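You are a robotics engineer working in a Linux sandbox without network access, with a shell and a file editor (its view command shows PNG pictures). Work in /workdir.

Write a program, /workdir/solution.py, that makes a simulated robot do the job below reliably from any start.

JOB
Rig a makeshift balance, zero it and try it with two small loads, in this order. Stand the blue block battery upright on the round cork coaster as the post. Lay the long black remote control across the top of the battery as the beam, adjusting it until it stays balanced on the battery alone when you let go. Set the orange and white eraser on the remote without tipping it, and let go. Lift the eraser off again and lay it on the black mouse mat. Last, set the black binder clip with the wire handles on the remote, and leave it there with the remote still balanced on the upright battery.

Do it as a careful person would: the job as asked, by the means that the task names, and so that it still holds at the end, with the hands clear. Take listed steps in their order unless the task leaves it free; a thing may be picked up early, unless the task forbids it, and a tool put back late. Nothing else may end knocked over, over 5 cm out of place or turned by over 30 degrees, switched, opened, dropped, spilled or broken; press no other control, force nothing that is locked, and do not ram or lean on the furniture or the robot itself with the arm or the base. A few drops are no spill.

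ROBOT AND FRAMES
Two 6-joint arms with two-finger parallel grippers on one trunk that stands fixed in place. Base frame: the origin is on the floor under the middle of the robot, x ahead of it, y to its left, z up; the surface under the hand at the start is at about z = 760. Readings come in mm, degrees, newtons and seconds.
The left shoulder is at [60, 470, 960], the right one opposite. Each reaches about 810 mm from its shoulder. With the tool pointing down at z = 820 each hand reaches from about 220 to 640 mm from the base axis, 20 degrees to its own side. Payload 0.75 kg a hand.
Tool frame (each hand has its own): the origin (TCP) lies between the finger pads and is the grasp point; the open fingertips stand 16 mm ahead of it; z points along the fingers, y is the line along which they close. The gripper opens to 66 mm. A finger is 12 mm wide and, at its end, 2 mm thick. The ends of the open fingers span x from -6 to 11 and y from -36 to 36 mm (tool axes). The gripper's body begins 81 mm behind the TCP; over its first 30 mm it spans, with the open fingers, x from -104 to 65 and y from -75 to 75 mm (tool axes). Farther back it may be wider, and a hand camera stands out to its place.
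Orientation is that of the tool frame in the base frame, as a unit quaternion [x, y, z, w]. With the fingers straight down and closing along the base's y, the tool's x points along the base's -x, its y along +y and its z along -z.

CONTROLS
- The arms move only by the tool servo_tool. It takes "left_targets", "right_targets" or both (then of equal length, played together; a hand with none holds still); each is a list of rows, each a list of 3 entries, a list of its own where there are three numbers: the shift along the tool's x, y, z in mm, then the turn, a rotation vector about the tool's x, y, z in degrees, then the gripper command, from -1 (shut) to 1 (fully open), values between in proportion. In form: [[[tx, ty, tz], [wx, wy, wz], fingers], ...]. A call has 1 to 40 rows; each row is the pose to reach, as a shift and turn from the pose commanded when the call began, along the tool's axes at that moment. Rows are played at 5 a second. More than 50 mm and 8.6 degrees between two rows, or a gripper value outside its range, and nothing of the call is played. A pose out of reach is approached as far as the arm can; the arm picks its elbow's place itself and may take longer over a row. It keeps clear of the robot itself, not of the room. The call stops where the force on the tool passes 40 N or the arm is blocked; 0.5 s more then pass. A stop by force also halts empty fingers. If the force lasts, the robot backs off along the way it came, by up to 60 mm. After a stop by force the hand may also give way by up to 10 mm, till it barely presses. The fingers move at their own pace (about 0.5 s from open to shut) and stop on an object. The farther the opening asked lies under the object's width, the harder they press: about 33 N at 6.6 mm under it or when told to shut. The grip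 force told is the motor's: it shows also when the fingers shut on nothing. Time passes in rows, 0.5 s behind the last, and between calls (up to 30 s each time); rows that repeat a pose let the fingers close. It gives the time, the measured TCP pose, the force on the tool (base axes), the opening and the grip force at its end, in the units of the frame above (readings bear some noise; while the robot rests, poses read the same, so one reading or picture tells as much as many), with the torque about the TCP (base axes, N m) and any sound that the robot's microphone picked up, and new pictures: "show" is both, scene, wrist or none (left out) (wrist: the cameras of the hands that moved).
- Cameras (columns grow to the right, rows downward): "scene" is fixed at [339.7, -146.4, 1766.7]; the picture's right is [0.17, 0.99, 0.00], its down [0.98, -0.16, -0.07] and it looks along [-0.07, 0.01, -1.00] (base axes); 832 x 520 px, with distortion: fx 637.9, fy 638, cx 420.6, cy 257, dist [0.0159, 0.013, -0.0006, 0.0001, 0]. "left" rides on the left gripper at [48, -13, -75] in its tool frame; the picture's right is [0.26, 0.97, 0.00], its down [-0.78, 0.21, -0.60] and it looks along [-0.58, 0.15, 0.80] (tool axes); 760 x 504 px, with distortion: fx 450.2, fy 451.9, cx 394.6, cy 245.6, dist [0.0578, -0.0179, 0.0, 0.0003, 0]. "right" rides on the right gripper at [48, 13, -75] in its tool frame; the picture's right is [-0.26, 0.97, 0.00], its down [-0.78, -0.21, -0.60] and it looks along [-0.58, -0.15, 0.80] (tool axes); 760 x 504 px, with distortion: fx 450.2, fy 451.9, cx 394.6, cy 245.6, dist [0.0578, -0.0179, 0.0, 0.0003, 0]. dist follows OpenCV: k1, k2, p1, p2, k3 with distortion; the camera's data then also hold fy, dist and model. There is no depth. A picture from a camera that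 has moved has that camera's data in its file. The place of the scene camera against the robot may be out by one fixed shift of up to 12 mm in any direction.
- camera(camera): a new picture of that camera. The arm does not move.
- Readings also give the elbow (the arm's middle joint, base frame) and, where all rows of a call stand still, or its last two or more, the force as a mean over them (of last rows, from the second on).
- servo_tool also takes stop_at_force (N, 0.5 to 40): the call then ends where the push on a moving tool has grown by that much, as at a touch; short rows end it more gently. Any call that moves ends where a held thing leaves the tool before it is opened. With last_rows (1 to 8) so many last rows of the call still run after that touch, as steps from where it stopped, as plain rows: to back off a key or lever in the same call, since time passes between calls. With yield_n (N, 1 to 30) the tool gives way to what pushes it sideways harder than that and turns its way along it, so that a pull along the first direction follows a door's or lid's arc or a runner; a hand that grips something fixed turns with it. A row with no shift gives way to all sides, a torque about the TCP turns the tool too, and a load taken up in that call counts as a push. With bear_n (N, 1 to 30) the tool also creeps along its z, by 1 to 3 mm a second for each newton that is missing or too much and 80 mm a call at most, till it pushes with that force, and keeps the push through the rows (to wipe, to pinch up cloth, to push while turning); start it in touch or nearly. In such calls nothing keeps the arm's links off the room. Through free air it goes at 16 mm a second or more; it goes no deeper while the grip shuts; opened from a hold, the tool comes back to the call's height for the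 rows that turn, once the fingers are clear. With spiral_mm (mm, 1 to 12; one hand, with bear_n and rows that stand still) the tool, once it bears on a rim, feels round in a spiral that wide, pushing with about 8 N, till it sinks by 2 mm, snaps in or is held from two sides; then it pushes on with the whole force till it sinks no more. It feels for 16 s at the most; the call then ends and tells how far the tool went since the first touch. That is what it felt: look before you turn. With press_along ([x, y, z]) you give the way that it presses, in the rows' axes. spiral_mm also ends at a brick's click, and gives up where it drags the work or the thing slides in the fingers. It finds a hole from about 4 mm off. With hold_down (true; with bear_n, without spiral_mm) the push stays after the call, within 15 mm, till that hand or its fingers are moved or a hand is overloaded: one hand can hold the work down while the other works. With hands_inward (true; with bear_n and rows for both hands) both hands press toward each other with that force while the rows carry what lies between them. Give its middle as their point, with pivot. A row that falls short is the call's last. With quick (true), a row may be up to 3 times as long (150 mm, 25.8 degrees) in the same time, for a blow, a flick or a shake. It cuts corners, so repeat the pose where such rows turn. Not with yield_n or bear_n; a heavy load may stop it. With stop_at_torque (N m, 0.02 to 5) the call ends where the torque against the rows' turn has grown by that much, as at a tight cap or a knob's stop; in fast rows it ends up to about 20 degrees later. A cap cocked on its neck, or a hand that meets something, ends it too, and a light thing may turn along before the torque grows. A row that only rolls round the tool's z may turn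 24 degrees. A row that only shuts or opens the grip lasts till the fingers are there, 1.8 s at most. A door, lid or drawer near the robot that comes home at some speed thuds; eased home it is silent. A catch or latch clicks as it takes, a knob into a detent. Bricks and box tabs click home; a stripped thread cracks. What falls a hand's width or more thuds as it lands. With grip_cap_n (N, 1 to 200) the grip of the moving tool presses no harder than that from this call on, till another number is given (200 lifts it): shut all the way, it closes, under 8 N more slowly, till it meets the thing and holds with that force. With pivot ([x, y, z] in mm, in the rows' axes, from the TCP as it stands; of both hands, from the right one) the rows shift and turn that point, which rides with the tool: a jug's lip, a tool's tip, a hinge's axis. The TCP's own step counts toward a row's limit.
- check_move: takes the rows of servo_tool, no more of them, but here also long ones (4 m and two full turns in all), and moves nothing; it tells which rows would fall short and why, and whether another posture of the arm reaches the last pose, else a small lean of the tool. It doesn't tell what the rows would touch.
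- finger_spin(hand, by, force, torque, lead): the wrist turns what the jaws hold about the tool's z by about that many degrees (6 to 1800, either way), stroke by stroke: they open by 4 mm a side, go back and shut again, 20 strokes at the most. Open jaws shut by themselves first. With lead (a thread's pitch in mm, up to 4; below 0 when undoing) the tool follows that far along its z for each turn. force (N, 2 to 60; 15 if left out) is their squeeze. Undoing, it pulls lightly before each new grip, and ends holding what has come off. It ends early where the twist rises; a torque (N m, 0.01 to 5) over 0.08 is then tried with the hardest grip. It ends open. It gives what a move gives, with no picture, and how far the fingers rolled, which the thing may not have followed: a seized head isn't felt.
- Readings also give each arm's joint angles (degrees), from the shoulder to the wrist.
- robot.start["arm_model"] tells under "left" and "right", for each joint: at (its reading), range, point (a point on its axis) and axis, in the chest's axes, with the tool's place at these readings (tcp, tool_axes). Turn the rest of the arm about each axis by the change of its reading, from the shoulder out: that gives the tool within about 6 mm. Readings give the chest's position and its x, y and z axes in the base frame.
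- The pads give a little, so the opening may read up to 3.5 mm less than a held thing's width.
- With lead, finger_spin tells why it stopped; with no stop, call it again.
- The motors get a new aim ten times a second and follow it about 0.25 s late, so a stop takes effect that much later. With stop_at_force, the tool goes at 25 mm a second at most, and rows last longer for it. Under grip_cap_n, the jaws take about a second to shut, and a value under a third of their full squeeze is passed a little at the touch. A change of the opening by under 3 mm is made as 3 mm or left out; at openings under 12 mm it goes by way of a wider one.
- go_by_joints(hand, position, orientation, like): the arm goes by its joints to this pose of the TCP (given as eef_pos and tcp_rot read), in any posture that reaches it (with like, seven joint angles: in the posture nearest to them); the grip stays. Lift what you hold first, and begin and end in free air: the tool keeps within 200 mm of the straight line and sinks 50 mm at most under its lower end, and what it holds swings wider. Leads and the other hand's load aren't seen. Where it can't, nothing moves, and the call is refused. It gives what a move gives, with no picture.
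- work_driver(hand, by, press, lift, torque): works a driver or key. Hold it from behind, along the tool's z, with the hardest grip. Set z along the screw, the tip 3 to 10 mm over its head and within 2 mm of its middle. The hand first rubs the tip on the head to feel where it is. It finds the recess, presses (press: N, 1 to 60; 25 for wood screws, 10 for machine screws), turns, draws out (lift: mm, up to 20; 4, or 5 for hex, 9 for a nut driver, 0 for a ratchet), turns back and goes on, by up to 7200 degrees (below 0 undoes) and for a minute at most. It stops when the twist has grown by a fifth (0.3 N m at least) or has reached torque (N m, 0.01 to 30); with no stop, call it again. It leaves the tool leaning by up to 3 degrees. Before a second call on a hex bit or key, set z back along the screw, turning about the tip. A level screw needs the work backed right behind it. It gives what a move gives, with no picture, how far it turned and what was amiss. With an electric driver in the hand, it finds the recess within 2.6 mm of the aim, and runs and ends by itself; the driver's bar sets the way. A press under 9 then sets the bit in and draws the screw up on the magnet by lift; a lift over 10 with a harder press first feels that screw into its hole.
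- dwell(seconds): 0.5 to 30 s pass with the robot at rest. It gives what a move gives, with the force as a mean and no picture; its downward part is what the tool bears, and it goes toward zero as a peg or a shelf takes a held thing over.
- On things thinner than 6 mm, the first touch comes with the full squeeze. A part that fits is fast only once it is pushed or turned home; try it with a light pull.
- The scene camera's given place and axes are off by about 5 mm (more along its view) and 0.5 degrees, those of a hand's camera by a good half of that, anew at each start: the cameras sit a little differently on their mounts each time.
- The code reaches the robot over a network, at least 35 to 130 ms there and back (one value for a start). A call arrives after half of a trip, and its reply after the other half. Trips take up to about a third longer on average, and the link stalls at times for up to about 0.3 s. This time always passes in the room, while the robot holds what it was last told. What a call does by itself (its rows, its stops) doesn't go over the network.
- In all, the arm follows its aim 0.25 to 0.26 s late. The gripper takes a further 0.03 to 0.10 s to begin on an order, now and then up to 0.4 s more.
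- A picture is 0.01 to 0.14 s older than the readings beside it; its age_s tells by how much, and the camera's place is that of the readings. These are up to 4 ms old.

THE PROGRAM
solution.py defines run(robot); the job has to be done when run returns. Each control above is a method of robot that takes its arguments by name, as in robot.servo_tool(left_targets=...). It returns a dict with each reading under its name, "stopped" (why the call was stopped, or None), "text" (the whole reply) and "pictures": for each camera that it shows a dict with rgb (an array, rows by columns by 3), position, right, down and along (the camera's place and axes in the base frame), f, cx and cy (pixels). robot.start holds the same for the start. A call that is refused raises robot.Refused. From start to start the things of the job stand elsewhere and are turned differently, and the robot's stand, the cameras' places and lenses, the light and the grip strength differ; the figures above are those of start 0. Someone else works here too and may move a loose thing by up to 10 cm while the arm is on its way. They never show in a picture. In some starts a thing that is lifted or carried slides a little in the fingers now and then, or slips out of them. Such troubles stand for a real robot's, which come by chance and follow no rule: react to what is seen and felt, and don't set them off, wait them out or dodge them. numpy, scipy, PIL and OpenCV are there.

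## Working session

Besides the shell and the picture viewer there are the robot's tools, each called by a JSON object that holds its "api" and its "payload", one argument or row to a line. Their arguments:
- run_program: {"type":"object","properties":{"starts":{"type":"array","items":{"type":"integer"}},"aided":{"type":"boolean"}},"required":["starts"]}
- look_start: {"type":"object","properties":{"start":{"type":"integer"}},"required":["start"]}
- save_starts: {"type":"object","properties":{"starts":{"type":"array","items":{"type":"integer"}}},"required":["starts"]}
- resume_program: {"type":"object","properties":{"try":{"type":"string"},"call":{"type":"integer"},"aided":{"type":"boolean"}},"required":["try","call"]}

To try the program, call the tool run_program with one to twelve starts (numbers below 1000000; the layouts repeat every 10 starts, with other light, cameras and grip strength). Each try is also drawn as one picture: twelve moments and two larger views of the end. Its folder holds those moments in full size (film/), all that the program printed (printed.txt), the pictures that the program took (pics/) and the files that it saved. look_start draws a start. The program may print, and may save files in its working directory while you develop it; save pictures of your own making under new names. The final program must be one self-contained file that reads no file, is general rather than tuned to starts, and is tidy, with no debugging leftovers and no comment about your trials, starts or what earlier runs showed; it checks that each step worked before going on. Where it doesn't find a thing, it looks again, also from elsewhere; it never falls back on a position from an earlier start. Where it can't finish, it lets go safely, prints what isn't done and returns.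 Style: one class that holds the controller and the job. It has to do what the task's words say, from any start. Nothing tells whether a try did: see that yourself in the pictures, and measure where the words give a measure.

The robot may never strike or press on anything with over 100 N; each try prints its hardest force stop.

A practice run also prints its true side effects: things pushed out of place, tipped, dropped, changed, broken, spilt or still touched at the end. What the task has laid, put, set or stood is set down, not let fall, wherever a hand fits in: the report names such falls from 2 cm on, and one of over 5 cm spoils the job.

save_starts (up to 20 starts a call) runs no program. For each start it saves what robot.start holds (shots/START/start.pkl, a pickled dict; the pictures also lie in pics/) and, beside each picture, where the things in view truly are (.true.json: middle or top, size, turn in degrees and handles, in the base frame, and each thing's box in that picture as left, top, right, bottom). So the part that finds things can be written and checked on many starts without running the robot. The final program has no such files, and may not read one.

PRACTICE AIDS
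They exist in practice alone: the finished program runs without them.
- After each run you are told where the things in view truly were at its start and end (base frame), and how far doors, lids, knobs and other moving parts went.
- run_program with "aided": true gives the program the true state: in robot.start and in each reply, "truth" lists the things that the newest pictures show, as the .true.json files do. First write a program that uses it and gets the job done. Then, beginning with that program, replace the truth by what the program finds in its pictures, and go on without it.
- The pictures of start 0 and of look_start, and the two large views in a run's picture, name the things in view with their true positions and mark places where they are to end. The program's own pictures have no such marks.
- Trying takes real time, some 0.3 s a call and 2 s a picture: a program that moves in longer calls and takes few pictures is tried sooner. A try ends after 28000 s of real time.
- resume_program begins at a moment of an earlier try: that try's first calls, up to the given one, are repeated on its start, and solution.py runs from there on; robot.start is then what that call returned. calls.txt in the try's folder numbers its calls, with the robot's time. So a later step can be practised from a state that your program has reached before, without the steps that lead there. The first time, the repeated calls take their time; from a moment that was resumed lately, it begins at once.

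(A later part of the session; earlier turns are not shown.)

```bash
cd /workdir; cat src/p1_helpers.py src/p1b_const.py
```

```text
"""Rig a balance from a battery and a remote control, and try it with two loads.

Things are found by fitting their outlines to the pictures. Each arm is first calibrated against
the mouse mat and the coaster, since its readings are some millimetres and degrees off. The left
hand lays the remote; the right hand moves all else, and looks whether each step has worked.

Lengths are in mm and angles in degrees. Poses are 4 x 4 matrices. A thing's frame lies in
the middle of its underside, with z up and y along the way the fingers close on it. A hand's
frame lies between the fingertips, with x the way its camera looks and z up the fingers.
"""
from itertools import product
from types import SimpleNamespace as Record

import cv2
import numpy as np
from numpy.linalg import inv, norm
from scipy.ndimage import gaussian_filter1d
from scipy.spatial import ConvexHull
from scipy.spatial.transform import Rotation

RAD = np.pi / 180


# ---------------------------------------------------------------- poses

def frame(shift=(0, 0, 0), turn=(0, 0, 0)):
    pose = np.eye(4)
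    pose[:3, :3] = cv2.Rodrigues(np.array(turn, float) * RAD)[0]
    pose[:3, 3] = shift
    return pose


def small(change):
    """The pose that six numbers (shift, turn) stand for."""
    return frame(change[:3], change[3:])


def numbers(pose):
    return np.r_[pose[:3, 3], Rotation.from_matrix(pose[:3, :3]).as_rotvec(degrees=True)]


def from_axes(position, axes):
    pose = frame(position)
    left, _, right = np.linalg.svd(np.array(axes, float).T)
    pose[:3, :3] = left @ right
    return pose


def facing(position, heading, lean=0):
    """An upright pose with x along the heading; a lean tips a hand's fingers that way."""
    return frame(position, (0, 0, heading)) @ frame(turn=(0, -lean, 0))


def both_ways(pose):
    return [pose, pose @ frame(turn=(0, 0, 180))]


def all_ways(position):
    return [facing(position, heading) for heading in range(0, 360, 30)]


def raised(pose, height, back=0):
    return frame(place(facing((0, 0, 0), heading_of(pose)), (-back, 0, height))) @ pose


def heading_of(pose):
    return np.arctan2(-pose[0, 1], pose[1, 1]) / RAD


def tilt_of(pose):
    return np.arccos(np.clip(pose[2, 2], -1, 1)) / RAD


def wrap(angle, period=360):
    return (angle + period / 2) % period - period / 2


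def place(pose, points):
    return np.asarray(points, float) @ pose[:3, :3].T + pose[:3, 3]


def adjoint(pose):
    """Turns small motions given in the pose's own axes into motions about the origin."""
    turn = pose[:3, :3]
    return np.block([[turn, np.cross(pose[:3, 3], turn.T).T * RAD], [np.zeros((3, 3)), turn]])


def unit(vectors):
    return vectors / (norm(vectors, axis=-1, keepdims=True) + 1e-12)


# ---------------------------------------------------------------- shapes

BRIGHT, DARK, BLUE, RED = (1, 0, 0), (-1, 0, 0), (-1, 0, 1), (1, -1.5, 0)
UP, DOWN = np.array([0, 0, 1.]), np.array([0, 0, -1.])


def edge_rows(start, end, one_side, other_side, spacing):
    """Samples of an edge: point, direction and the normals of the faces on both sides."""
    start, end = np.array(start, float), np.array(end, float)
    count = max(1, round(norm(end - start) / spacing))
    return [(start + (end - start) * (k + 0.5) / count, unit(end - start), one_side, other_side)
            for k in range(count)]


def edge_set(rows, colour, rounding=0, width=0):
    """Edges with this colour on their inner side (None: any step), or wires of this width."""
    return Record(rows=np.array(rows), colour=colour, rounding=rounding, width=width)


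def block(size, corner, rounding, spacing, colour):
    """The edges of a block with round upright corners and rounded edges."""
    radius = corner - rounding
    steps = np.linspace(0, 90, int(2 * np.sqrt(radius)) + 1)
    ring = [(sx * (size[0] / 2 - corner) + radius * np.cos((90 * k + step) * RAD),
             sy * (size[1] / 2 - corner) + radius * np.sin((90 * k + step) * RAD))
            for k, (sx, sy) in enumerate([(1, 1), (-1, 1), (-1, -1), (1, -1)]) for step in steps]
    corners = np.array([(x, y, z) for x, y in ring for z in (rounding, size[2] - rounding)])
    hull, rows = ConvexHull(corners), []
    faces = hull.equations[:, :3]
    for one, others in enumerate(hull.neighbors):
        for k, other in enumerate(others):
            if other > one and faces[one] @ faces[other] < 0.99999:
                ends = corners[np.delete(hull.simplices[one], k)]
                rows += edge_rows(*ends, faces[one], faces[other], spacing)
    return edge_set(rows, colour, rounding)


def mirrored_rows(half, face=UP):
    """Samples of a line and of its mirror image, which show from the side that face points to."""
    lines = [np.array(half, float) * (1, side, 1) for side in (-1, 1)]
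    return [row for line in lines for ends in zip(line, line[1:]) for row in edge_rows(*ends, face, DOWN, 1.2)]


def finger_lines(gap):
    """Each finger's outline as its camera sees it: near edge, tip and far edge."""
    return [np.array([(-15.5, side * (gap / 2 + 21), 50), (-5.2, side * gap / 2, 0),
                      (5.2, side * gap / 2, 0), (21.8, side * (gap / 2 + 4), 50)]) for side in (-1, 1)]


def finger_edges(gap):
    rows = [row for line in finger_lines(gap) for start, end in zip(line, line[1:])
            for row in edge_rows(start, end, (start + end) / 2 - line.mean(axis=0), np.zeros(3), 1)]
    return edge_set(rows, DARK)


def kind(name, size, edges, **more):
    """What is known of a thing in one posture.

    period: the turn after which it looks the same; labels: white print on its top;
    spots: points that have the colour tint, or round which the mat is bare;
    enough, least: the share of its points that a picture has to bear out, anywhere or where it is expected;
    top: its full height; room: how far from its middle another thing may stand on it;
    grip: how high it is held; force: how hard; upright: if it has toppled, its usual frame.
    """
    points = np.vstack([each.rows[:, 0] + side * each.rounding for each in edges for side in (-1, 1)])
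    usual = dict(top=size[2], period=180, labels=[], tint=None, spots=[], enough=0.6, least=0.45, upright=None)
    return Record(name=name, size=np.array(size), edges=edges, box=(points.min(axis=0), points.max(axis=0)),
                  **{**usual, **more})


def block_kind(name, size, outline, more_edges=(), **more):
    return kind(name, size, [block(size, *outline), *more_edges], **more)


def standing_battery(length, width):
    return block_kind('battery', (length, width, 45.2), (2.8, 2, 1.2, BLUE), tint=BLUE, spots=[(0, 0, 23)],
                      enough=0.7, least=0.52, top=48.5, room=(8, 13), grip=26, force=12)


def toppled_battery(width, height):
    return block_kind('battery', (45.2, width, height), (2, 2, 1.2, BLUE), tint=BLUE, spots=[(0, 0, height / 2)],
                      enough=0.62, grip=height / 2 - 3, force=12, upright=frame((-22.6, 0, height / 2), (0, 90, 0)))


def eraser(width, height):
    """The eraser, whose orange sleeve leaves one end bare."""
    sleeve = [row for x in (-8.5, 29.2) for row in
              edge_rows((x, 2 - width / 2, height), (x, width / 2 - 2, height), (x, 0, 0), np.zeros(3), width / 25)]
    return block_kind('eraser', (62, width, height), (1.6, 1.6, 1.5, None), [edge_set(sleeve, RED)], period=360,
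                      tint=RED, spots=[(0, 0, height), (22, 0, height)],
                      enough=0.66, grip=height / 2 - 1.5, force=12)


MAT = block_kind('mouse mat', (274, 320, 3), (22, 0, 5, DARK), room=(100, 125))
COASTER = block_kind('coaster', (100, 100, 6), (50, 0.4, 2.5, BRIGHT), period=1, enough=0.45, least=0.34, room=(24, 24))
BATTERY, TURNED_BATTERY = standing_battery(17.7, 26.6), standing_battery(26.6, 17.7)
REMOTE = block_kind('remote control', (175, 45.7, 15.7), (14, 5, 3, DARK), period=360, tint=RED, spots=[(70, 12, 17)],
                    labels=[(3.5 + 16.8 * column, 12.2 * row, 17.4) for column in range(-2, 4) for row in (-1, 0, 1)
                            if column or not row],
                    enough=0.52, least=0.41, top=17.4, room=(80, 18), grip=6.5, force=18)
UPTURNED_REMOTE = block_kind('remote control', (175, 45.7, 17.4), (14, 5, 6, None),
                             enough=0.72, room=(80, 18), grip=7.5, force=18)
CLIP = kind('binder clip', (22, 32.6, 14.5),
            [edge_set(mirrored_rows([(-8.8, 0, 14.5), (-8.8, 16.3, 14.5), (6.6, 16.3, 12.9), (6.6, 0, 12.9)])
                      + mirrored_rows([(-8.8, 16.3, 14.5), (-11.2, 16.3, 0), (-11.2, 0, 0)], (-1, 0, 0)), None),
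             edge_set(mirrored_rows([(11.7, 9.4, 5.8), (14.1, 5.3, 5.6), (36.9, 6.6, 3), (40.1, 4.5, 2.7),
                                     (41, 0, 2.6)]), None, width=1.3)],
            spots=[(x, side * y, 3) for x, y in ((-22, 10), (-5, 27), (10, 25), (22, 16), (36, 15), (49, 5))
                   for side in (-1, 1)],
            period=360, least=0.32, grip=5.5, force=10)

# Each thing's postures, the usual one first.
POSTURES = [[MAT], [COASTER], [BATTERY, toppled_battery(26.6, 17.7), toppled_battery(17.7, 26.6)],
            [REMOTE, UPTURNED_REMOTE], [eraser(22.3, 12), eraser(12, 22.3)], [CLIP]]


def distances(points, pose, box):
    """How far points lie from a box, which is given by its lowest and highest corner."""
    local = place(inv(pose), points)
    return norm(local - np.clip(local, *box), axis=-1)


def filling(box, count):
    """A lattice of points that fills a box, with this many along each edge."""
    return np.array(list(product(*np.linspace(*box, count).T)))


def top_of(thing):
    return place(thing.pose, (0, 0, thing.top))


def rests_on(thing, support):
    offset = place(inv(support.pose), thing.pose[:3, 3]) - (0, 0, support.top)
    return (abs(offset) < (*support.room, 4)).all() and tilt_of(thing.pose) < 15 and thing.upright is None


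def hand_balls(hand, gap):
    """The centres and radii of balls that fill a hand, from the fingertips to the body."""
    fingers = [(x, gap / 2 + y, z, radius) for x, y, z, radius in
               ((0, 2, 4, 5), (1, 5, 18, 10), (3, 10, 45, 19), (5, 12, 75, 25))]
    body = [(-44, 13, 89, 20), (-30, 45, 120, 30), (20, 45, 120, 30), (88, 20, 115, 30)]
    balls = np.array([(x, side * y, z, radius) for x, y, z, radius in fingers + body for side in (-1, 1)])
    return place(hand, balls[:, :3]), balls[:, 3]


def clearance(balls, pose, box):
    """How near the balls come to a box on their way down."""
    centres, radii = balls
    return min(min(distances(centres + height * UP, pose, box) - radii) for height in (0, 25, 50))


# ---------------------------------------------------------------- pictures

def project(view, points):
    """Pixels of points that are given in the camera's own axes."""
    x, y = (points[..., k] / np.maximum(points[..., 2], 1) for k in (0, 1))
    k1, k2, p1, p2, k3 = view.distortion
    r2 = np.minimum(x * x + y * y, 2)
    swell = 1 + r2 * (k1 + r2 * (k2 + r2 * k3))
    return np.stack([x * swell + 2 * p1 * x * y + p2 * (r2 + 2 * x * x),
                     y * swell + 2 * p2 * x * y + p1 * (r2 + 2 * y * y)], -1) * view.focal + view.centre


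def sample(image, pixels):
    grid = pixels.astype(np.float32).reshape(len(pixels), -1, 2)
    return cv2.remap(image, grid, None, cv2.INTER_LINEAR).reshape(pixels.shape[:-1] + image.shape[2:])


def all_free(image):
    return np.pad(np.ones(np.subtract(image.shape[:2], 4), np.float32), 2)


def without(view, pixels):
    """The view with the patch that these pixels span marked as hidden."""
    patch = cv2.fillConvexPoly(np.zeros_like(view.free), cv2.convexHull(np.int32(pixels)), 1)
    return Record(**dict(vars(view), free=view.free * (1 - cv2.dilate(patch, np.ones((9, 9))))))


def without_box(view, pose, box):
    return without(view, project(view, place(inv(view.pose) @ pose, filling(box, 2))))


def in_sight(view, pixels):
    return sample(view.free, pixels) > 0.99


def silhouette(edges, eye):
    """The points of the edges that show from the eye, and their outward normals."""
    points, along, one, other = edges.rows.transpose(1, 0, 2)
    sight = eye - points
    shows = (one * sight).sum(1) * (other * sight).sum(1) <= 0
    normals = unit(np.cross(along, sight))
    normals *= np.where((normals * (one + other)).sum(1) < 0, -1, 1)[:, None]
    return (points + edges.rounding * normals)[shows], normals[shows]


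def motion_slopes(points, slopes):
    return np.c_[slopes, np.cross(points, slopes) * RAD]


NO_MATCH = (np.zeros(0), np.zeros((0, 6)), 0)

# How far a fit may shift and turn a thing: one that lies level or leans on something, one that is
# seen from a slightly wrong place, and one that is fast, sinks, slides or pivots in the fingers.
LYING, LEANING, MISJUDGED = (6, 6, 0.2, 0.05, 0.05, 12), (6, 6, 8, 12, 8, 8), (1, 1, 1.5, 0.7, 0.7, 1)
FAST, SINKING = (0.4, 0.3, 0.4, 0.2, 0.3, 0.3), (0.02, 0.3, 5, 0.2, 10, 0.3)
SLIDING, PIVOTING = (5, 0.3, 5, 0.2, 0.3, 0.3), (5, 0.3, 5, 0.2, 10, 0.3)


def match_edges(view, edges, pose, reach):
    """Looks for edges within reach pixels of where the pose puts them.

    Gives the misses in pixels, how they change with the pose, and the number of points in sight.
    """
    eye = inv(pose) @ view.pose
    points, normals = silhouette(edges, eye[:3, 3])
    local = place(inv(eye), points)
    pixels = project(view, local)
    if not len(points) or not (seen := (local[:, 2] > 30) & in_sight(view, pixels)).any():
        return NO_MATCH
    points, normals, scale = points[seen], normals[seen], view.focal[0] / local[seen, 2]
    across = normals @ eye[:3, :2]
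    steps = np.arange(-reach - 3, reach + 3.1, 0.5)
    outward = unit(across)[:, None]
    lines = pixels[seen, None] + steps[:, None] * outward
    strips = sum(sample(view.rgb, lines + k * outward[..., ::-1] * (1, -1)) for k in (-1, 0, 1)) / 3
    blur = max(2, 0.8 * edges.width * scale.mean())
    if edges.width:
        strength = norm(gaussian_filter1d(strips, blur, axis=1, order=2, mode='nearest'), axis=2) * blur ** 2 / 1.7
    else:
        fall = -2 * gaussian_filter1d(strips, blur, axis=1, order=1, mode='nearest')
        strength = fall @ np.array(edges.colour) if edges.colour else 1.7 * norm(fall, axis=2)
    strength *= in_sight(view, lines + 3 * outward) & in_sight(view, lines - 3 * outward)
    best = (strength * (1 - 0.5 * (steps / reach) ** 2))[:, 6:-6].argmax(axis=1) + 6
    before, peak, after = (strength[np.arange(len(best)), best + k] for k in (-1, 0, 1))
    found = (peak > 4) & (np.minimum(before, after) > 0) & (before + after < 2 * peak)
    miss = steps[best] + np.clip(0.25 * (after - before) / np.maximum(2 * peak - before - after, 1e-6), -1, 1)
    slopes = normals * (scale / norm(across, axis=1))[:, None]
    return miss[found] * 2 / blur, motion_slopes(points, slopes)[found] * 2 / blur, len(points)


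def match_labels(view, labels, pose):
    """Looks for white labels in the picture seen as a plan. Gives what match_edges gives, but in mm."""
    eye, labels = inv(pose) @ view.pose, np.array(labels)
    low, high = labels.min(axis=0) - 10, labels.max(axis=0) + 10
    grid = np.dstack(np.meshgrid(np.arange(low[0], high[0], 0.4), np.arange(low[1], high[1], 0.4), labels[0, 2]))
    pixels = project(view, place(inv(eye), grid))
    ink = cv2.morphologyEx(sample(view.rgb, pixels).min(axis=2), cv2.MORPH_TOPHAT, np.ones((9, 9)))
    ink = cv2.GaussianBlur(ink, (0, 0), 4)
    peaks = grid[(ink == cv2.dilate(ink, np.ones((17, 17)))) & (ink > 2)]
    labels = labels[in_sight(view, project(view, place(inv(eye), labels)))]
    if not len(peaks) or not len(labels):
        return NO_MATCH[:2] + (6 * len(labels),)
    shifts = peaks[norm(labels[:, None] - peaks, axis=2).argmin(axis=1)] - labels
    sight = unit(labels - eye[:3, 3])
    sideways = unit(np.cross(sight, eye[:3, 0]))
    normals = 1.5 * np.vstack([sideways, np.cross(sight, sideways)] * 3)
    return (normals * np.tile(shifts, (6, 1))).sum(1), motion_slopes(np.tile(labels, (6, 1)), normals), len(normals)


def match(view, thing, pose, reach):
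    cues = [match_edges(view, edges, pose, reach) for edges in thing.edges]
    return cues + [match_labels(view, thing.labels, pose)] if thing.labels else cues


def robust_step(miss, slopes, scale, drift, spread):
    """The change of parameters that explains most misses and keeps the drift within its spread."""
    step = np.zeros(len(drift))
    for _ in range(4):
        weighted = slopes.T / (scale ** 2 + (miss - slopes @ step) ** 2)
        step = np.linalg.solve(weighted @ slopes + np.diag(spread ** -2.), weighted @ miss - drift / spread ** 2)
    return step


def share(view, thing, pose):
    """The share of a thing's points that the picture shows where this pose puts them. Labels count double."""
    shares = [(abs(miss) < 1.2).sum() / max(count, 40) for miss, _, count in match(view, thing, pose, 4)]
    return np.mean(shares + shares[-1:] if thing.labels else shares)


def fit(view, thing, start, spread, reaches=(12, 7, 4, 3)):
    """Draws a pose onto the picture. Gives the share of points that match, and the pose."""
    pose = start
    for reach in reaches:
        misses, slopes, _ = zip(*match(view, thing, pose, reach))
        drift = numbers(inv(start) @ pose)
        pose = pose @ small(robust_step(np.concatenate(misses), np.vstack(slopes), reach / 5, drift, np.array(spread)))
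    return share(view, thing, pose), pose


def best_fit(view, thing, starts, *limits):
    return max((fit(view, thing, start, *limits) for start in starts), key=lambda pair: pair[0])


def refine(view, thing, pose):
    """Fits a thing at rest from a pose that is a few millimetres off."""
    starts = [pose @ frame((shift, 0, 0)) for shift in (0, -3, 3)]
    return best_fit(view, thing, starts, LYING if tilt_of(pose) < 3 else LEANING)


def glint(view, battery, pose):
    """How bright the picture is where a toppled battery in this pose has its terminals."""
    points = [(24.5, y, battery.top / 2 + z) for y in range(-9, 10) for z in (0, 3, 6)]
    return np.percentile(sample(view.rgb, project(view, place(inv(view.pose) @ pose, points)))[:, 0], 90)


def plan_of(view, thing, points, cell):
    """The picture laid onto a level grid of points, as four layers: the way that its edges
    run (two layers), where a thing's spots could lie, and where its labels could."""
    pixels = project(view, place(inv(view.pose), points))
    blur = 0.4 * cell * view.focal[0] / norm(view.pose[:3, 3] - points.mean(axis=(0, 1)))
    rgb, colour = sample(cv2.GaussianBlur(view.rgb, (0, 0), blur), pixels), thing.edges[0].colour
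    valid = cv2.erode(sample(view.free, pixels), np.ones((5, 5))) > 0.99
    shade = cv2.GaussianBlur(rgb @ np.float32(colour or BRIGHT), (0, 0), 0.9 if colour else 0.5)
    rise = (cv2.Sobel(shade, cv2.CV_32F, 0, 1) + 1j * cv2.Sobel(shade, cv2.CV_32F, 1, 0)) * valid
    edges = -rise / np.hypot(abs(rise), 40) if colour else rise ** 2 / (abs(rise) ** 2 + 12 ** 2)
    if thing.tint:
        spots = cv2.dilate(np.clip((rgb @ np.float32(thing.tint) - 10) / 25, 0, 1), np.ones((3, 3)))
    else:
        spots = (1 - abs(edges)) * valid
    ink = cv2.morphologyEx(rgb.min(axis=2), cv2.MORPH_TOPHAT, np.ones((4, 4))) * valid
    ink = cv2.dilate(np.clip(ink / 25, 0, 1), np.ones((3, 3)))
    layers = [edges.real, edges.imag, spots, 3 * (ink - cv2.GaussianBlur(ink, (0, 0), 2.5))]
    return cv2.GaussianBlur(np.dstack(layers).astype(np.float32), (0, 0), 0.7)


def search(view, thing, centre, radius, tilt=np.eye(4)):
    """For each heading, the pose near centre that best fits the picture seen as a plan.

    Gives pairs of score and pose, the best first.
    """
    level, eye = place(tilt, thing.size * (0, 0, 0.5))[2], view.pose[:3, 3] - centre
    span = max(norm(edges.rows[:, 0, :2], axis=1).max() + edges.rounding for edges in thing.edges)
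    cell = max(1.0, np.sqrt(span) / 4.5)
    rim, room = int((1.2 * span + 2 * level * norm(eye[:2]) / eye[2]) / cell) + 4, int(radius / cell)
    axis = np.arange(-rim - room, rim + room + 1) * cell
    plan = plan_of(view, thing, np.dstack(np.meshgrid(axis, axis, level, indexing='ij')) + centre, cell)
    found = []
    for heading in np.arange(0, thing.period, 2 * cell / span / RAD):
        turn = facing((0, 0, 0), heading) @ tilt
        outlines = [silhouette(edges, place(inv(turn), eye)) for edges in thing.edges]
        points, normals = (np.vstack(part) for part in zip(*outlines))
        angles = np.angle(normals @ turn[:2, :3].T @ (1, 1j)) * (1 if thing.edges[0].colour else 2)
        weights = np.c_[np.cos(angles), np.sin(angles), 0 * angles, 0 * angles] / len(points)
        for layer, marks in ((2, thing.spots), (3, thing.labels)):
            if marks:
                points = np.vstack([points, marks])
                weights = np.vstack([0.7 * weights] + [np.eye(4)[layer] * 0.3 / len(marks)] * len(marks))
        points = place(turn, points)
        points = eye + (points - eye) * ((level - eye[2]) / (points[:, 2] - eye[2]))[:, None]
        cells = np.clip(np.rint(points[:, :2] / cell).astype(int), -rim, rim) + rim
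        template = np.zeros((2 * rim + 1, 2 * rim + 1, 4), np.float32)
        np.add.at(template, tuple(cells.T), weights)
        _, score, _, (column, row) = cv2.minMaxLoc(cv2.matchTemplate(plan, template, cv2.TM_CCORR))
        found.append((score, frame(centre + cell * np.array([row - room, column - room, 0])) @ turn))
    return sorted(found, key=lambda pair: -pair[0])


# ---------------------------------------------------------------- the robot and the room

JOINTS = [0, 1, 3, 4, 5, 6]  # the other joint is always at zero
SHOULDER = np.array([0, 1, 0, 0, 0, 0])  # the joint that lets the arm down
TOOL_TO_HAND = frame((4, 0, 14), (0, 180, 0))
EASY_STRETCH, FULL_STRETCH, ARM_LENGTH = 560, 592, 606  # from the shoulder to the wrist

# Friction holds each joint anywhere within a band round its aim: the band's middle and half
# width, how much of a miss corrects its leading edge, and how much of that the other edge.
BAND_MIDDLE = np.array([0, -0.6, 0.1, 0, -0.25, 0])
BAND_HALF = np.array([0.08, 1.1, 0.25, 0.06, 0.2, 0.04])
BAND_LEARNING = np.array([0.5, 0.8, 0.5, 0.4, 0.4, 0.4])
BAND_SHARING = np.array([1, 0.4, 0.8, 1, 0.9, 1])

# How far the calibration may go: for an arm (joint zeros, base, camera mount),
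# for the mat and the coaster, and for one picture's camera.
ARM_SPREAD = np.r_[1.5, 1.5, 1.5, 3, 3, 3, 2, 2, 5, 0.3, 0.3, 0.3, 3, 3, 3, 0.3, 0.3, 0.3]
MARK_SPREAD = np.r_[20, 20, 1e-3, 1e-3, 1e-3, 2]
VIEW_SPREAD = np.r_[0.4, 0.4, 0.4, 0.1, 0.1, 0.1]

DESK = 760
DESK_MIDDLE = np.array([420, 0, DESK])
CRUISE, HOVER = DESK + 125, 18
REST = {'left': facing((270, 310, 990), -35), 'right': facing((165, -295, 960), 70)}

# What else stands on the desk, as boxes in the mat's frame.
COMPUTER = (-96, -600, 0), (400, -188, 600)
KEYBOARD = (-77, 173, 0), (60, 620, 35)
MOUSE = (67, -120, 0), (131, 6, 44)
CABLES = (145, -188, 0), (400, 400, 10)
CLUTTER = KEYBOARD, MOUSE, CABLES
LANE = (-128, 113, HOVER)  # the way past the keyboard's corner

# The views of the coaster from which an arm is calibrated: swing, lean, distance, shift toward the mat.
SURVEY = [(0, 0, 200, 30), (35, 10, 170, 40), (10, 25, 190, 10), (-25, 15, 170, 30),
          (-10, 0, 130, 20), (20, 5, 130, 40), (0, 30, 230, 40)]

# A clip's handles reach past the remote's edge, so it is set down a little back and nose first.
CLIP_SEAT = frame((-2.5, 0, -0.3), (0, 4.5, 0))

STEPS = ['look the desk over', 'stand the battery on the coaster', 'balance the remote on the battery',
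         'set the eraser on the remote', 'lay the eraser on the mouse mat', 'set the binder clip on the remote']
TRIES, SETBACKS_IN_A_ROW = 30, 7


class BalanceJob:
    """Drives both arms, reads the cameras and does the job.

    A step that goes wrong raises RuntimeError. The hands are then cleared, and the job goes on
    from the first step whose result no longer shows.
    """

    def __init__(self, robot):
        self.robot = robot
        self.arms = self.left, self.right = [self.new_arm(name, robot.start) for name in ('left', 'right')]
        self.things = [Record(**vars(postures[0]), postures=postures, pose=None, support=None, origin=None)
                       for postures in POSTURES]
        self.mat, self.coaster, self.battery, self.remote, self.eraser, self.clip = self.things
        self.survey_views = []
        self.calibrated = self.eraser_tried = False
```

```bash
cd /workdir; cat src/p2_ctl.py src/p3_move.py
```

```text
    # ------------------------------------------------------------ arm model

    def new_arm(self, name, start):
        """An arm's geometry and state. While it has a load, hold is the load's pose in the hand's frame."""
        model, chest = start['arm_model'][name], np.array(start['chest position'])
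        points = np.array(model['point'])[JOINTS] + chest
        arm = Record(name=name, points=points, axes=unit(np.array(model['axis'], float)[JOINTS]),
                     zero=np.array(model['at'])[JOINTS], limits=np.array(model['range'])[JOINTS].T, shoulder=points[1],
                     home=from_axes(model['tcp'] + chest, model['tool_axes']),
                     errors=np.zeros(len(ARM_SPREAD)), opening=66, load=None, hold=None,
                     lead={side: BAND_MIDDLE + side * BAND_HALF for side in (-1, 1)})
        self.take_readings(arm, start)
        arm.command, arm.aim = arm.tool, arm.q
        arm.mount = inv(arm.tool) @ self.camera_as_given(start['pictures'][name])
        arm.fingers = inv(arm.mount) @ TOOL_TO_HAND
        return arm

    def take_readings(self, arm, reply):
        axes = Rotation.from_quat(reply[arm.name + '_tcp_rot']).as_matrix().T
        arm.tool = from_axes(reply[arm.name + '_eef_pos'], axes)
        arm.q = self.solve(arm, arm.tool, np.array(reply[arm.name + '_joint angles'])[JOINTS])
        arm.gap = reply[arm.name + '_finger_gap']
        if arm.load:
            arm.load.pose = self.hand(arm) @ arm.hold

    @staticmethod
    def chain(arm, q):
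        """The tool's pose at these joint angles, and how each joint moves it."""
        pose, motions = np.eye(4), []
        for point, axis, angle in zip(arm.points, arm.axes, q - arm.zero):
            turned = pose[:3, :3] @ axis
            motions.append(np.r_[np.cross(place(pose, point), turned) * RAD, turned])
            pose = pose @ frame(point, axis * angle) @ frame(-point)
        return pose @ arm.home, np.array(motions).T

    def solve(self, arm, tool, q):
        """The joint angles near q that bring the tool to a pose."""
        for _ in range(30):
            pose, motions = self.chain(arm, q)
            miss = numbers(inv(pose) @ tool)
            if norm(miss) < 1e-3:
                break
            slopes = np.linalg.solve(adjoint(pose), motions)
            step = np.linalg.solve(slopes.T @ slopes + 1e-4 * np.eye(6), slopes.T @ miss)
            q = q + step / max(1, abs(step).max() / 15)
        return q

    @staticmethod
    def base_of(arm):
        return frame(arm.shoulder) @ small(arm.errors[6:12]) @ frame(-arm.shoulder)

    def camera_at(self, arm, q):
        """Where the hand's camera truly is, and how that changes with the arm's errors."""
        tool, motions = self.chain(arm, q + arm.errors[:6])
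        camera = self.base_of(arm) @ tool @ arm.mount @ small(arm.errors[12:])
        return camera, np.c_[motions, adjoint(frame(arm.shoulder)), adjoint(camera)]

    def hand(self, arm):
        return self.camera_at(arm, arm.q)[0] @ arm.fingers

    def joints_for(self, arm, hand, near):
        tool = inv(self.base_of(arm)) @ hand @ inv(arm.mount @ small(arm.errors[12:]) @ arm.fingers)
        return self.solve(arm, tool, near + arm.errors[:6]) - arm.errors[:6]

    # ------------------------------------------------------------ pictures

    @staticmethod
    def camera_as_given(picture):
        return from_axes(picture['position'], [picture[axis] for axis in ('right', 'down', 'along')])

    def look(self, arm=None):
        """A new view from a hand's camera, or else from the scene camera."""
        name = arm.name if arm else 'scene'
        return self.view_of(self.robot.camera(camera=name)['pictures'][name], arm)

    def view_of(self, picture, arm):
        """A picture with its camera's calibrated pose, and with the fingers marked as hiding their part of it."""
        rgb = picture['rgb'].astype(np.float32)
        view = Record(rgb=rgb, free=all_free(rgb), arm=arm, pose=self.camera_as_given(picture),
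                      focal=np.array([picture['f'], picture['fy']]), distortion=picture['dist'],
                      centre=np.array([picture['cx'], picture['cy']]))
        if arm:
            view.q, view.pose = arm.q, self.camera_at(arm, arm.q)[0]
            for line in finger_lines(arm.gap):
                near, corner, other, far = project(view, place(arm.fingers, line))
                ends = [tip + 1000 * unit(end - tip) for tip, end in ((corner, near), (other, far))]
                view = without(view, [corner, other, *ends, sum(ends) - corner])
        return view

    # ------------------------------------------------------------ calibration

    def survey(self):
        """Finds the things, and learns where each hand truly is from views of the mat and the coaster."""
        self.survey_views = []
        self.clear_hands()
        for arm in (None, self.right, self.left):
            view = self.look(arm)
            _, self.mat.pose = search(view, self.mat, DESK_MIDDLE, 300)[0]
            score, self.coaster.pose = search(view, self.coaster, top_of(self.mat), 180)[0]
            if score > 0.6:
                break
        else:
            raise RuntimeError('the mouse mat and the coaster were not found')
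        self.mat.pose = facing(self.mat.pose[:3, 3], wrap(heading_of(self.mat.pose), 180))
        self.remote.pose = self.likeliest(view, self.remote, DESK_MIDDLE, 300)
        for thing in (self.battery, self.eraser, self.clip):
            thing.pose = self.likeliest(view, thing, top_of(self.mat), 160)
        for arm, side in ((self.left, -1), (self.right, 1)):
            point, views = self.coaster.pose[:3, 3], []
            inward = unit(top_of(self.mat) - point)
            for swing, lean, distance, shift in SURVEY:
                heading = self.outward(arm, point) + side * swing
                self.travel(arm, self.vantage(arm, point + shift * inward, heading, lean, distance))
                views.append(self.look(arm))
                self.add_survey_view(views[-1])
            if sum(view.arm is arm for view in self.survey_views) < 5:
                raise RuntimeError(f'the views of the {arm.name} hand do not agree')
            self.fit_fingers(arm, views)
            self.rest(arm)
        self.calibrated = True
        for load in (self.clip, self.eraser):
            self.locate(self.right, load)

    def add_survey_view(self, view):
        """Calibrates with one more view, and leaves it out again if it does not fit."""
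        before = view.arm.errors, self.mat.pose, self.coaster.pose
        view.slack = np.zeros(6)
        if not any(other.arm is view.arm for other in self.survey_views):
            shift = self.coaster.pose - search(view, self.coaster, self.coaster.pose[:3, 3], 80)[0][1]
            view.slack[:3] = shift[:3, 3] @ view.pose[:3, :3]
        self.survey_views.append(view)
        for reach in (30, 20, 12, 6, 3, 3):
            self.calibrate(reach)
        if min(share(view, mark, mark.pose) for mark in (self.mat, self.coaster)) < 0.4:
            self.survey_views.pop()
            view.arm.errors, self.mat.pose, self.coaster.pose = before

    def calibrate(self, newest_reach):
        """One step of fitting both arms' errors, the mat and the coaster to all survey views."""
        views, marks, size = self.survey_views, (self.mat, self.coaster), len(ARM_SPREAD)
        spread = np.r_[ARM_SPREAD, ARM_SPREAD, MARK_SPREAD, MARK_SPREAD, np.tile(VIEW_SPREAD, len(views))]
        misses, scales, rows = [], [], []
        for index, view in enumerate(views):
            camera, motions = self.camera_at(view.arm, view.q)
            view.pose = camera @ small(view.slack)
            reach = newest_reach if view is views[-1] else 4
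            for k, mark in enumerate(marks):
                miss, slopes, _ = match_edges(view, mark.edges[0], mark.pose, reach)
                by_camera = -slopes @ inv(adjoint(mark.pose))
                row = np.zeros((len(miss), len(spread)))
                row[:, size * (view.arm is self.right):][:, :size] = by_camera @ motions
                row[:, 2 * size + 6 * k:][:, :6] = slopes
                row[:, 2 * size + 12 + 6 * index:][:, :6] = by_camera @ adjoint(view.pose)
                misses.extend(miss)
                scales.extend([reach / 6] * len(miss))
                rows.append(row)
        drift = np.concatenate([arm.errors for arm in self.arms] + [np.zeros(12)] + [view.slack for view in views])
        step = robust_step(np.array(misses), np.vstack(rows), np.array(scales), drift, spread)
        for arm, change in zip(self.arms, step[:2 * size].reshape(2, -1)):
            arm.errors = arm.errors + change
        changes = step[2 * size:].reshape(-1, 6)
        for mark, change in zip(marks, changes):
            mark.pose = mark.pose @ small(change)
        for view, change in zip(views, changes[2:]):
            view.slack = view.slack + change
            view.pose = self.camera_at(view.arm, view.q)[0] @ small(view.slack)

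    @staticmethod
    def fit_fingers(arm, views):
        """Finds the fingers in the camera's frame: they alone stay dark in all its pictures.

        A fit that needs them twisted has taken one of their edges for another.
        """
        rgb = np.max([view.rgb for view in views], axis=0)
        view = Record(**dict(vars(views[0]), rgb=rgb, free=all_free(rgb), pose=np.eye(4)))
        fingers = Record(edges=[finger_edges(arm.gap)], labels=[])
        fits = [fit(view, fingers, arm.fingers @ frame(shift), (4, 4, 4, 0.3, 0.3, 0.3), (35, 25, 15, 8, 4, 3))
                for shift in product((-5, 0, 5), repeat=3)]
        matched, pose = max(fits, key=lambda found: found[0] - 0.15 * abs(heading_of(inv(arm.fingers) @ found[1])))
        if matched < 0.45:
            raise RuntimeError(f'the {arm.name} fingers were not found')
        arm.fingers = pose

    # ------------------------------------------------------------ choosing poses

    @staticmethod
    def outward(arm, position):
        away = position - arm.shoulder
        return np.arctan2(away[1], away[0]) / RAD

    @staticmethod
    def wrist(arm, hand):
        return place(hand @ inv(arm.home @ TOOL_TO_HAND), arm.points[4])

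    def stretch(self, arm, hand):
        return norm(self.wrist(arm, hand) - arm.shoulder)

    def bend(self, arm, hand):
        """The angle between forearm and fingers: in all, and downward."""
        wrist, stretch = self.wrist(arm, hand), self.stretch(arm, hand)
        rise = np.arcsin((wrist - arm.shoulder)[2] / stretch) - np.arccos(min(stretch / ARM_LENGTH, 1))
        along, _, up = hand[:3, 2] @ facing(wrist, self.outward(arm, wrist), rise / RAD)[:3, :3]
        return np.arccos(-along) / RAD, np.arcsin(up) / RAD

    def obstacles(self, load):
        """The poses and boxes of all that stands on the desk, but for this thing."""
        return ([(self.mat.pose, box) for box in (KEYBOARD, MOUSE)]
                + [(thing.pose, thing.box) for thing in self.things[2:] if thing is not load])

    def leeway(self, arm, hand):
        """How far hand and forearm stay from the computer."""
        if self.mat.pose is None:
            return np.inf
        forearm = np.linspace(self.wrist(arm, hand), arm.shoulder, 20), 35
        return min(min(distances(centres, self.mat.pose, COMPUTER) - radii)
                   for centres, radii in (forearm, hand_balls(hand, 50)))

    def strain(self, arm, hand, load=None):
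        """Zero for an easy pose of the hand. It grows with a long reach, an awkward wrist and things in the way."""
        balls = centres, radii = hand_balls(hand, load.size[1] + 14 if load else 66)
        bend, downward = self.bend(arm, hand)
        margins = [EASY_STRETCH - self.stretch(arm, hand), 2 * (bend - 20), 2 * (115 - bend), 2 * downward,
                   (45 - abs(wrap(heading_of(hand) - self.outward(arm, hand[:3, 3])))) / 4,
                   self.leeway(arm, hand) - 20, 3 * (min((centres[:, 2] - radii)[4:]) - DESK - 15)]
        margins += [3 * clearance(balls, pose, box) for pose, box in self.obstacles(load)]
        return (np.minimum(margins, 0) ** 2).sum()

    def vantage(self, arm, point, heading, lean, distance):
        """An easy pose of the hand, near this heading and lean, from which a point shows between the fingertips."""
        back = frame(distance * unit(inv(arm.fingers)[:3, 3]))
        choices = [(facing(point, heading + swing, other) @ back, abs(swing) + abs(other - lean))
                   for swing, other in product(range(-60, 61, 15), range(0, 46, 5))]
        return min(choices, key=lambda choice: self.strain(arm, choice[0]) + choice[1])[0]

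    def plan(self, arm, thing, targets):
        """The easiest way to take a thing to one of the targets: its cost, the hand's pose on it, and the target."""
        choices = []
        offsets = range(-45, 46, 15) if thing is self.remote else [0]
        for offset, turn, lean in product(offsets, (0, 180), range(-45, 46, 3)):
            grip = facing((offset, 0, thing.grip), turn, lean)
            cost = 250 * bool(offset) + 3 * abs(offset) + abs(lean - 15) + self.strain(arm, thing.pose @ grip, thing)
            choices += [(cost + self.strain(arm, target @ grip, thing), grip, target) for target in targets]
        return min(choices, key=lambda choice: choice[0])

    # ------------------------------------------------------------ motion

    def play(self, arm, aims, **options):
        """Plays joint aims as rows of the tool. Gives whether all were within reach."""
        for first in range(0, len(aims), 40):
            part = aims[first:first + 40]
            poses = [self.chain(arm, aim)[0] for aim in part]
            changes = [numbers(inv(arm.command) @ pose).tolist() for pose in poses]
            rows = [[change[:3], change[3:], arm.opening / 33 - 1] for change in changes]
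            reply = self.robot.servo_tool(**{arm.name + '_targets': rows}, **options)
            for each in self.arms:
                self.take_readings(each, reply)
            if reply['stopped'] or 'out of reach' in reply['text']:
                arm.command, arm.aim = arm.tool, arm.q
                if reply['stopped']:
                    raise RuntimeError(reply['stopped'])
                return False
            arm.command, arm.aim = poses[-1], part[-1]
        return True

    def way_to(self, arm, goal, pace):
        """The hand's poses on the way to a goal.

        It turns by way of facing outward. It goes straight, or in a bow if the computer is too near.
        """
        start, outward = self.hand(arm), self.outward(arm, goal[:3, 3])
        shift = (goal - start)[:3, 3]
        swing = wrap(heading_of(goal) - outward) - wrap(heading_of(start) - outward)
        turn = numbers(inv(start) @ frame(turn=(0, 0, -swing)) @ goal)[3:]
        needed = min(self.leeway(arm, start), self.leeway(arm, goal), 20) - 5
        for bow in range(0, 121, 20):
            count = int(1.6 * max(norm(shift) + 3 * bow, 4 * (abs(swing) + norm(turn))) / pace) + 1
            way = [frame(start[:3, 3] + shift * part + (0, bow * np.sin(np.pi * part), 0), (0, 0, swing * part))
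                   @ frame(-start[:3, 3]) @ start @ frame(turn=turn * part)
                   for part in (1 - np.cos(np.linspace(0, np.pi, count + 1)[1:])) / 2]
            if min(self.leeway(arm, hand) for hand in way) > needed:
                return way
        raise RuntimeError(f'the computer is in the way of the {arm.name} hand')

    def move(self, arm, goal, pace):
        """Goes directly to a pose of the hand.

        While a joint moves, its aim leads by the edge of its friction band. At the end the aim
        returns to the band's middle, and the miss teaches where that edge lies.
        """
        path = [arm.q]
        for hand in self.way_to(arm, goal, pace):
            path.append(self.joints_for(arm, hand, path[-1]))
        path = np.array(path)
        if self.stretch(arm, goal) > FULL_STRETCH or (np.clip(path[-1], *arm.limits) != path[-1]).any():
            raise RuntimeError(f'the {arm.name} arm cannot reach that pose')
        moving, rising = np.ptp(path, axis=0) > 0.03, np.diff(path, axis=0) > 0
        leads = np.where(moving, np.where(rising, arm.lead[1], arm.lead[-1]), arm.aim - arm.q)
        middle = (arm.lead[1] + arm.lead[-1]) / 2
        aims = [arm.q + middle + 0.8 * (leads[0] - middle), *(path[1:] + leads)]
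        reached = self.play(arm, aims + [aims[-1]] * 2 + [path[-1] + np.where(moving, middle, leads[-1])])
        if norm(self.miss(arm, goal)) > 30:
            raise RuntimeError(f'the {arm.name} arm fell short')
        short = (path[-1] - arm.q) * moving * reached * BAND_LEARNING
        for side in (-1, 1):
            lead = arm.lead[side] + short * np.where(rising[-1] == (side > 0), 1, BAND_SHARING)
            arm.lead[side] = np.clip(lead, BAND_MIDDLE - BAND_HALF - 1, BAND_MIDDLE + BAND_HALF + 1)

    def follow_drift(self, arm):
        """Rows are relative, so the command drifts. In free air that shows as a shift of the bands."""
        shift = (arm.lead[1] + arm.lead[-1]) / 2 - BAND_MIDDLE
        drift = shift - np.clip(shift, -0.6, 0.6)
        arm.lead = {side: lead - drift for side, lead in arm.lead.items()}
        arm.aim = arm.aim - drift
        arm.command = self.chain(arm, arm.aim)[0]

    def clear_height(self, arm, way, lowest):
        """The least height, from lowest on, at which hand and load clear all that lies under these poses."""
        heights, lattice = [lowest], place(arm.hold, filling(arm.load.box, 8))
        for hand, (pose, box) in product(way, self.obstacles(arm.load)):
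            centres, radii = hand_balls(hand, arm.gap)
            centres, radii = np.vstack([centres, place(hand, lattice)]), np.pad(radii, (0, len(lattice)))
            over = distances(centres * (1, 1, 0), facing((*pose[:2, 3], 0), heading_of(pose)), box) < radii + 12
            top = place(pose, filling(box, 2))[:, 2].max()
            heights.extend(top + 14 + hand[2, 3] - (centres[:, 2] - radii)[over])
        return max(heights)

    def carrying_height(self, arm, goal):
        return self.clear_height(arm, self.way_to(arm, goal, 25), max(self.hand(arm)[2, 3], goal[2, 3]))

    def travel(self, arm, goal):
        """Goes to a pose of the hand: up first and down last, and over all things."""
        start, pace = self.hand(arm), 10 if arm.load else 22
        if norm((goal - start)[:2, 3]) > 25 or norm(numbers(inv(start) @ goal)[3:]) > 30:
            height = self.carrying_height(arm, goal) if arm.load else CRUISE
            if start[2, 3] < height - 5:
                self.move(arm, raised(start, height - start[2, 3]), pace)
            if goal[2, 3] < height - 5:
                self.move(arm, raised(goal, height - goal[2, 3]), pace)
            self.follow_drift(arm)
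        self.move(arm, goal, pace)

    def rest(self, arm):
        """Takes a hand out of the way. Until it is known where the computer stands, it draws straight back first."""
        arm.opening = 66
        ahead = (self.hand(arm) - REST[arm.name])[0, 3] - 25
        if self.mat.pose is None and ahead > 5:
            self.move(arm, frame((-ahead, 0, 0)) @ self.hand(arm), 22)
        if norm((self.hand(arm) - REST[arm.name])[:3, 3]) > 20:
            self.travel(arm, REST[arm.name])

    def miss(self, arm, goal):
        """How far the hand is from a pose: ahead, sideways and upward."""
        return (self.hand(arm) - goal)[:3, 3] @ facing((0, 0, 0), heading_of(goal))[:3, :3]

    def settle(self, arm, goal, tolerance):
        """Corrects the hand's pose until it is within the tolerance."""
        for _ in range(15):
            if norm(numbers(inv(goal) @ self.hand(arm))[3:]) < 0.7 and (abs(self.miss(arm, goal)) < tolerance).all():
                return
            self.move(arm, goal, 6)
            if norm(self.miss(arm, goal)) > 10:
                raise RuntimeError(f'something holds the {arm.name} hand up')

    def set_fingers(self, arm, opening, **options):
        arm.opening = opening
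        self.play(arm, [arm.aim] * 7, **options)

    def shoulder_way(self, arm):
        """How the fingertips shift for each degree that the shoulder lets the arm down."""
        motion = self.chain(arm, arm.q)[1] @ SHOULDER
        return motion[:3] + np.cross(motion[3:] * RAD, self.hand(arm)[:3, 3])

    @staticmethod
    def push(arm):
        """How many degrees the shoulder's aim lies beyond its friction band, downward."""
        return (arm.aim - arm.q - arm.lead[1]) @ SHOULDER

    def lower_to_touch(self, arm, goal):
        """Lets the shoulder down by a millimetre at a time until hand or load touch, then eases off."""
        aim = arm.aim - (self.push(arm) + 0.25) * SHOULDER
        heights = [self.miss(arm, goal)[2]]
        while heights[-1] > -8:
            aim = aim - SHOULDER / self.shoulder_way(arm)[2]
            self.play(arm, [aim])
            heights.append(self.miss(arm, goal)[2])
            patience = 5 if heights[-1] < 1.2 else 11
            if self.push(arm) > 1.1 or len(heights) >= patience and heights[-patience] - heights[-1] < 0.7:
                break
        self.play(arm, [aim - max(0.9, self.push(arm) + 0.4) * SHOULDER] * 2)
```

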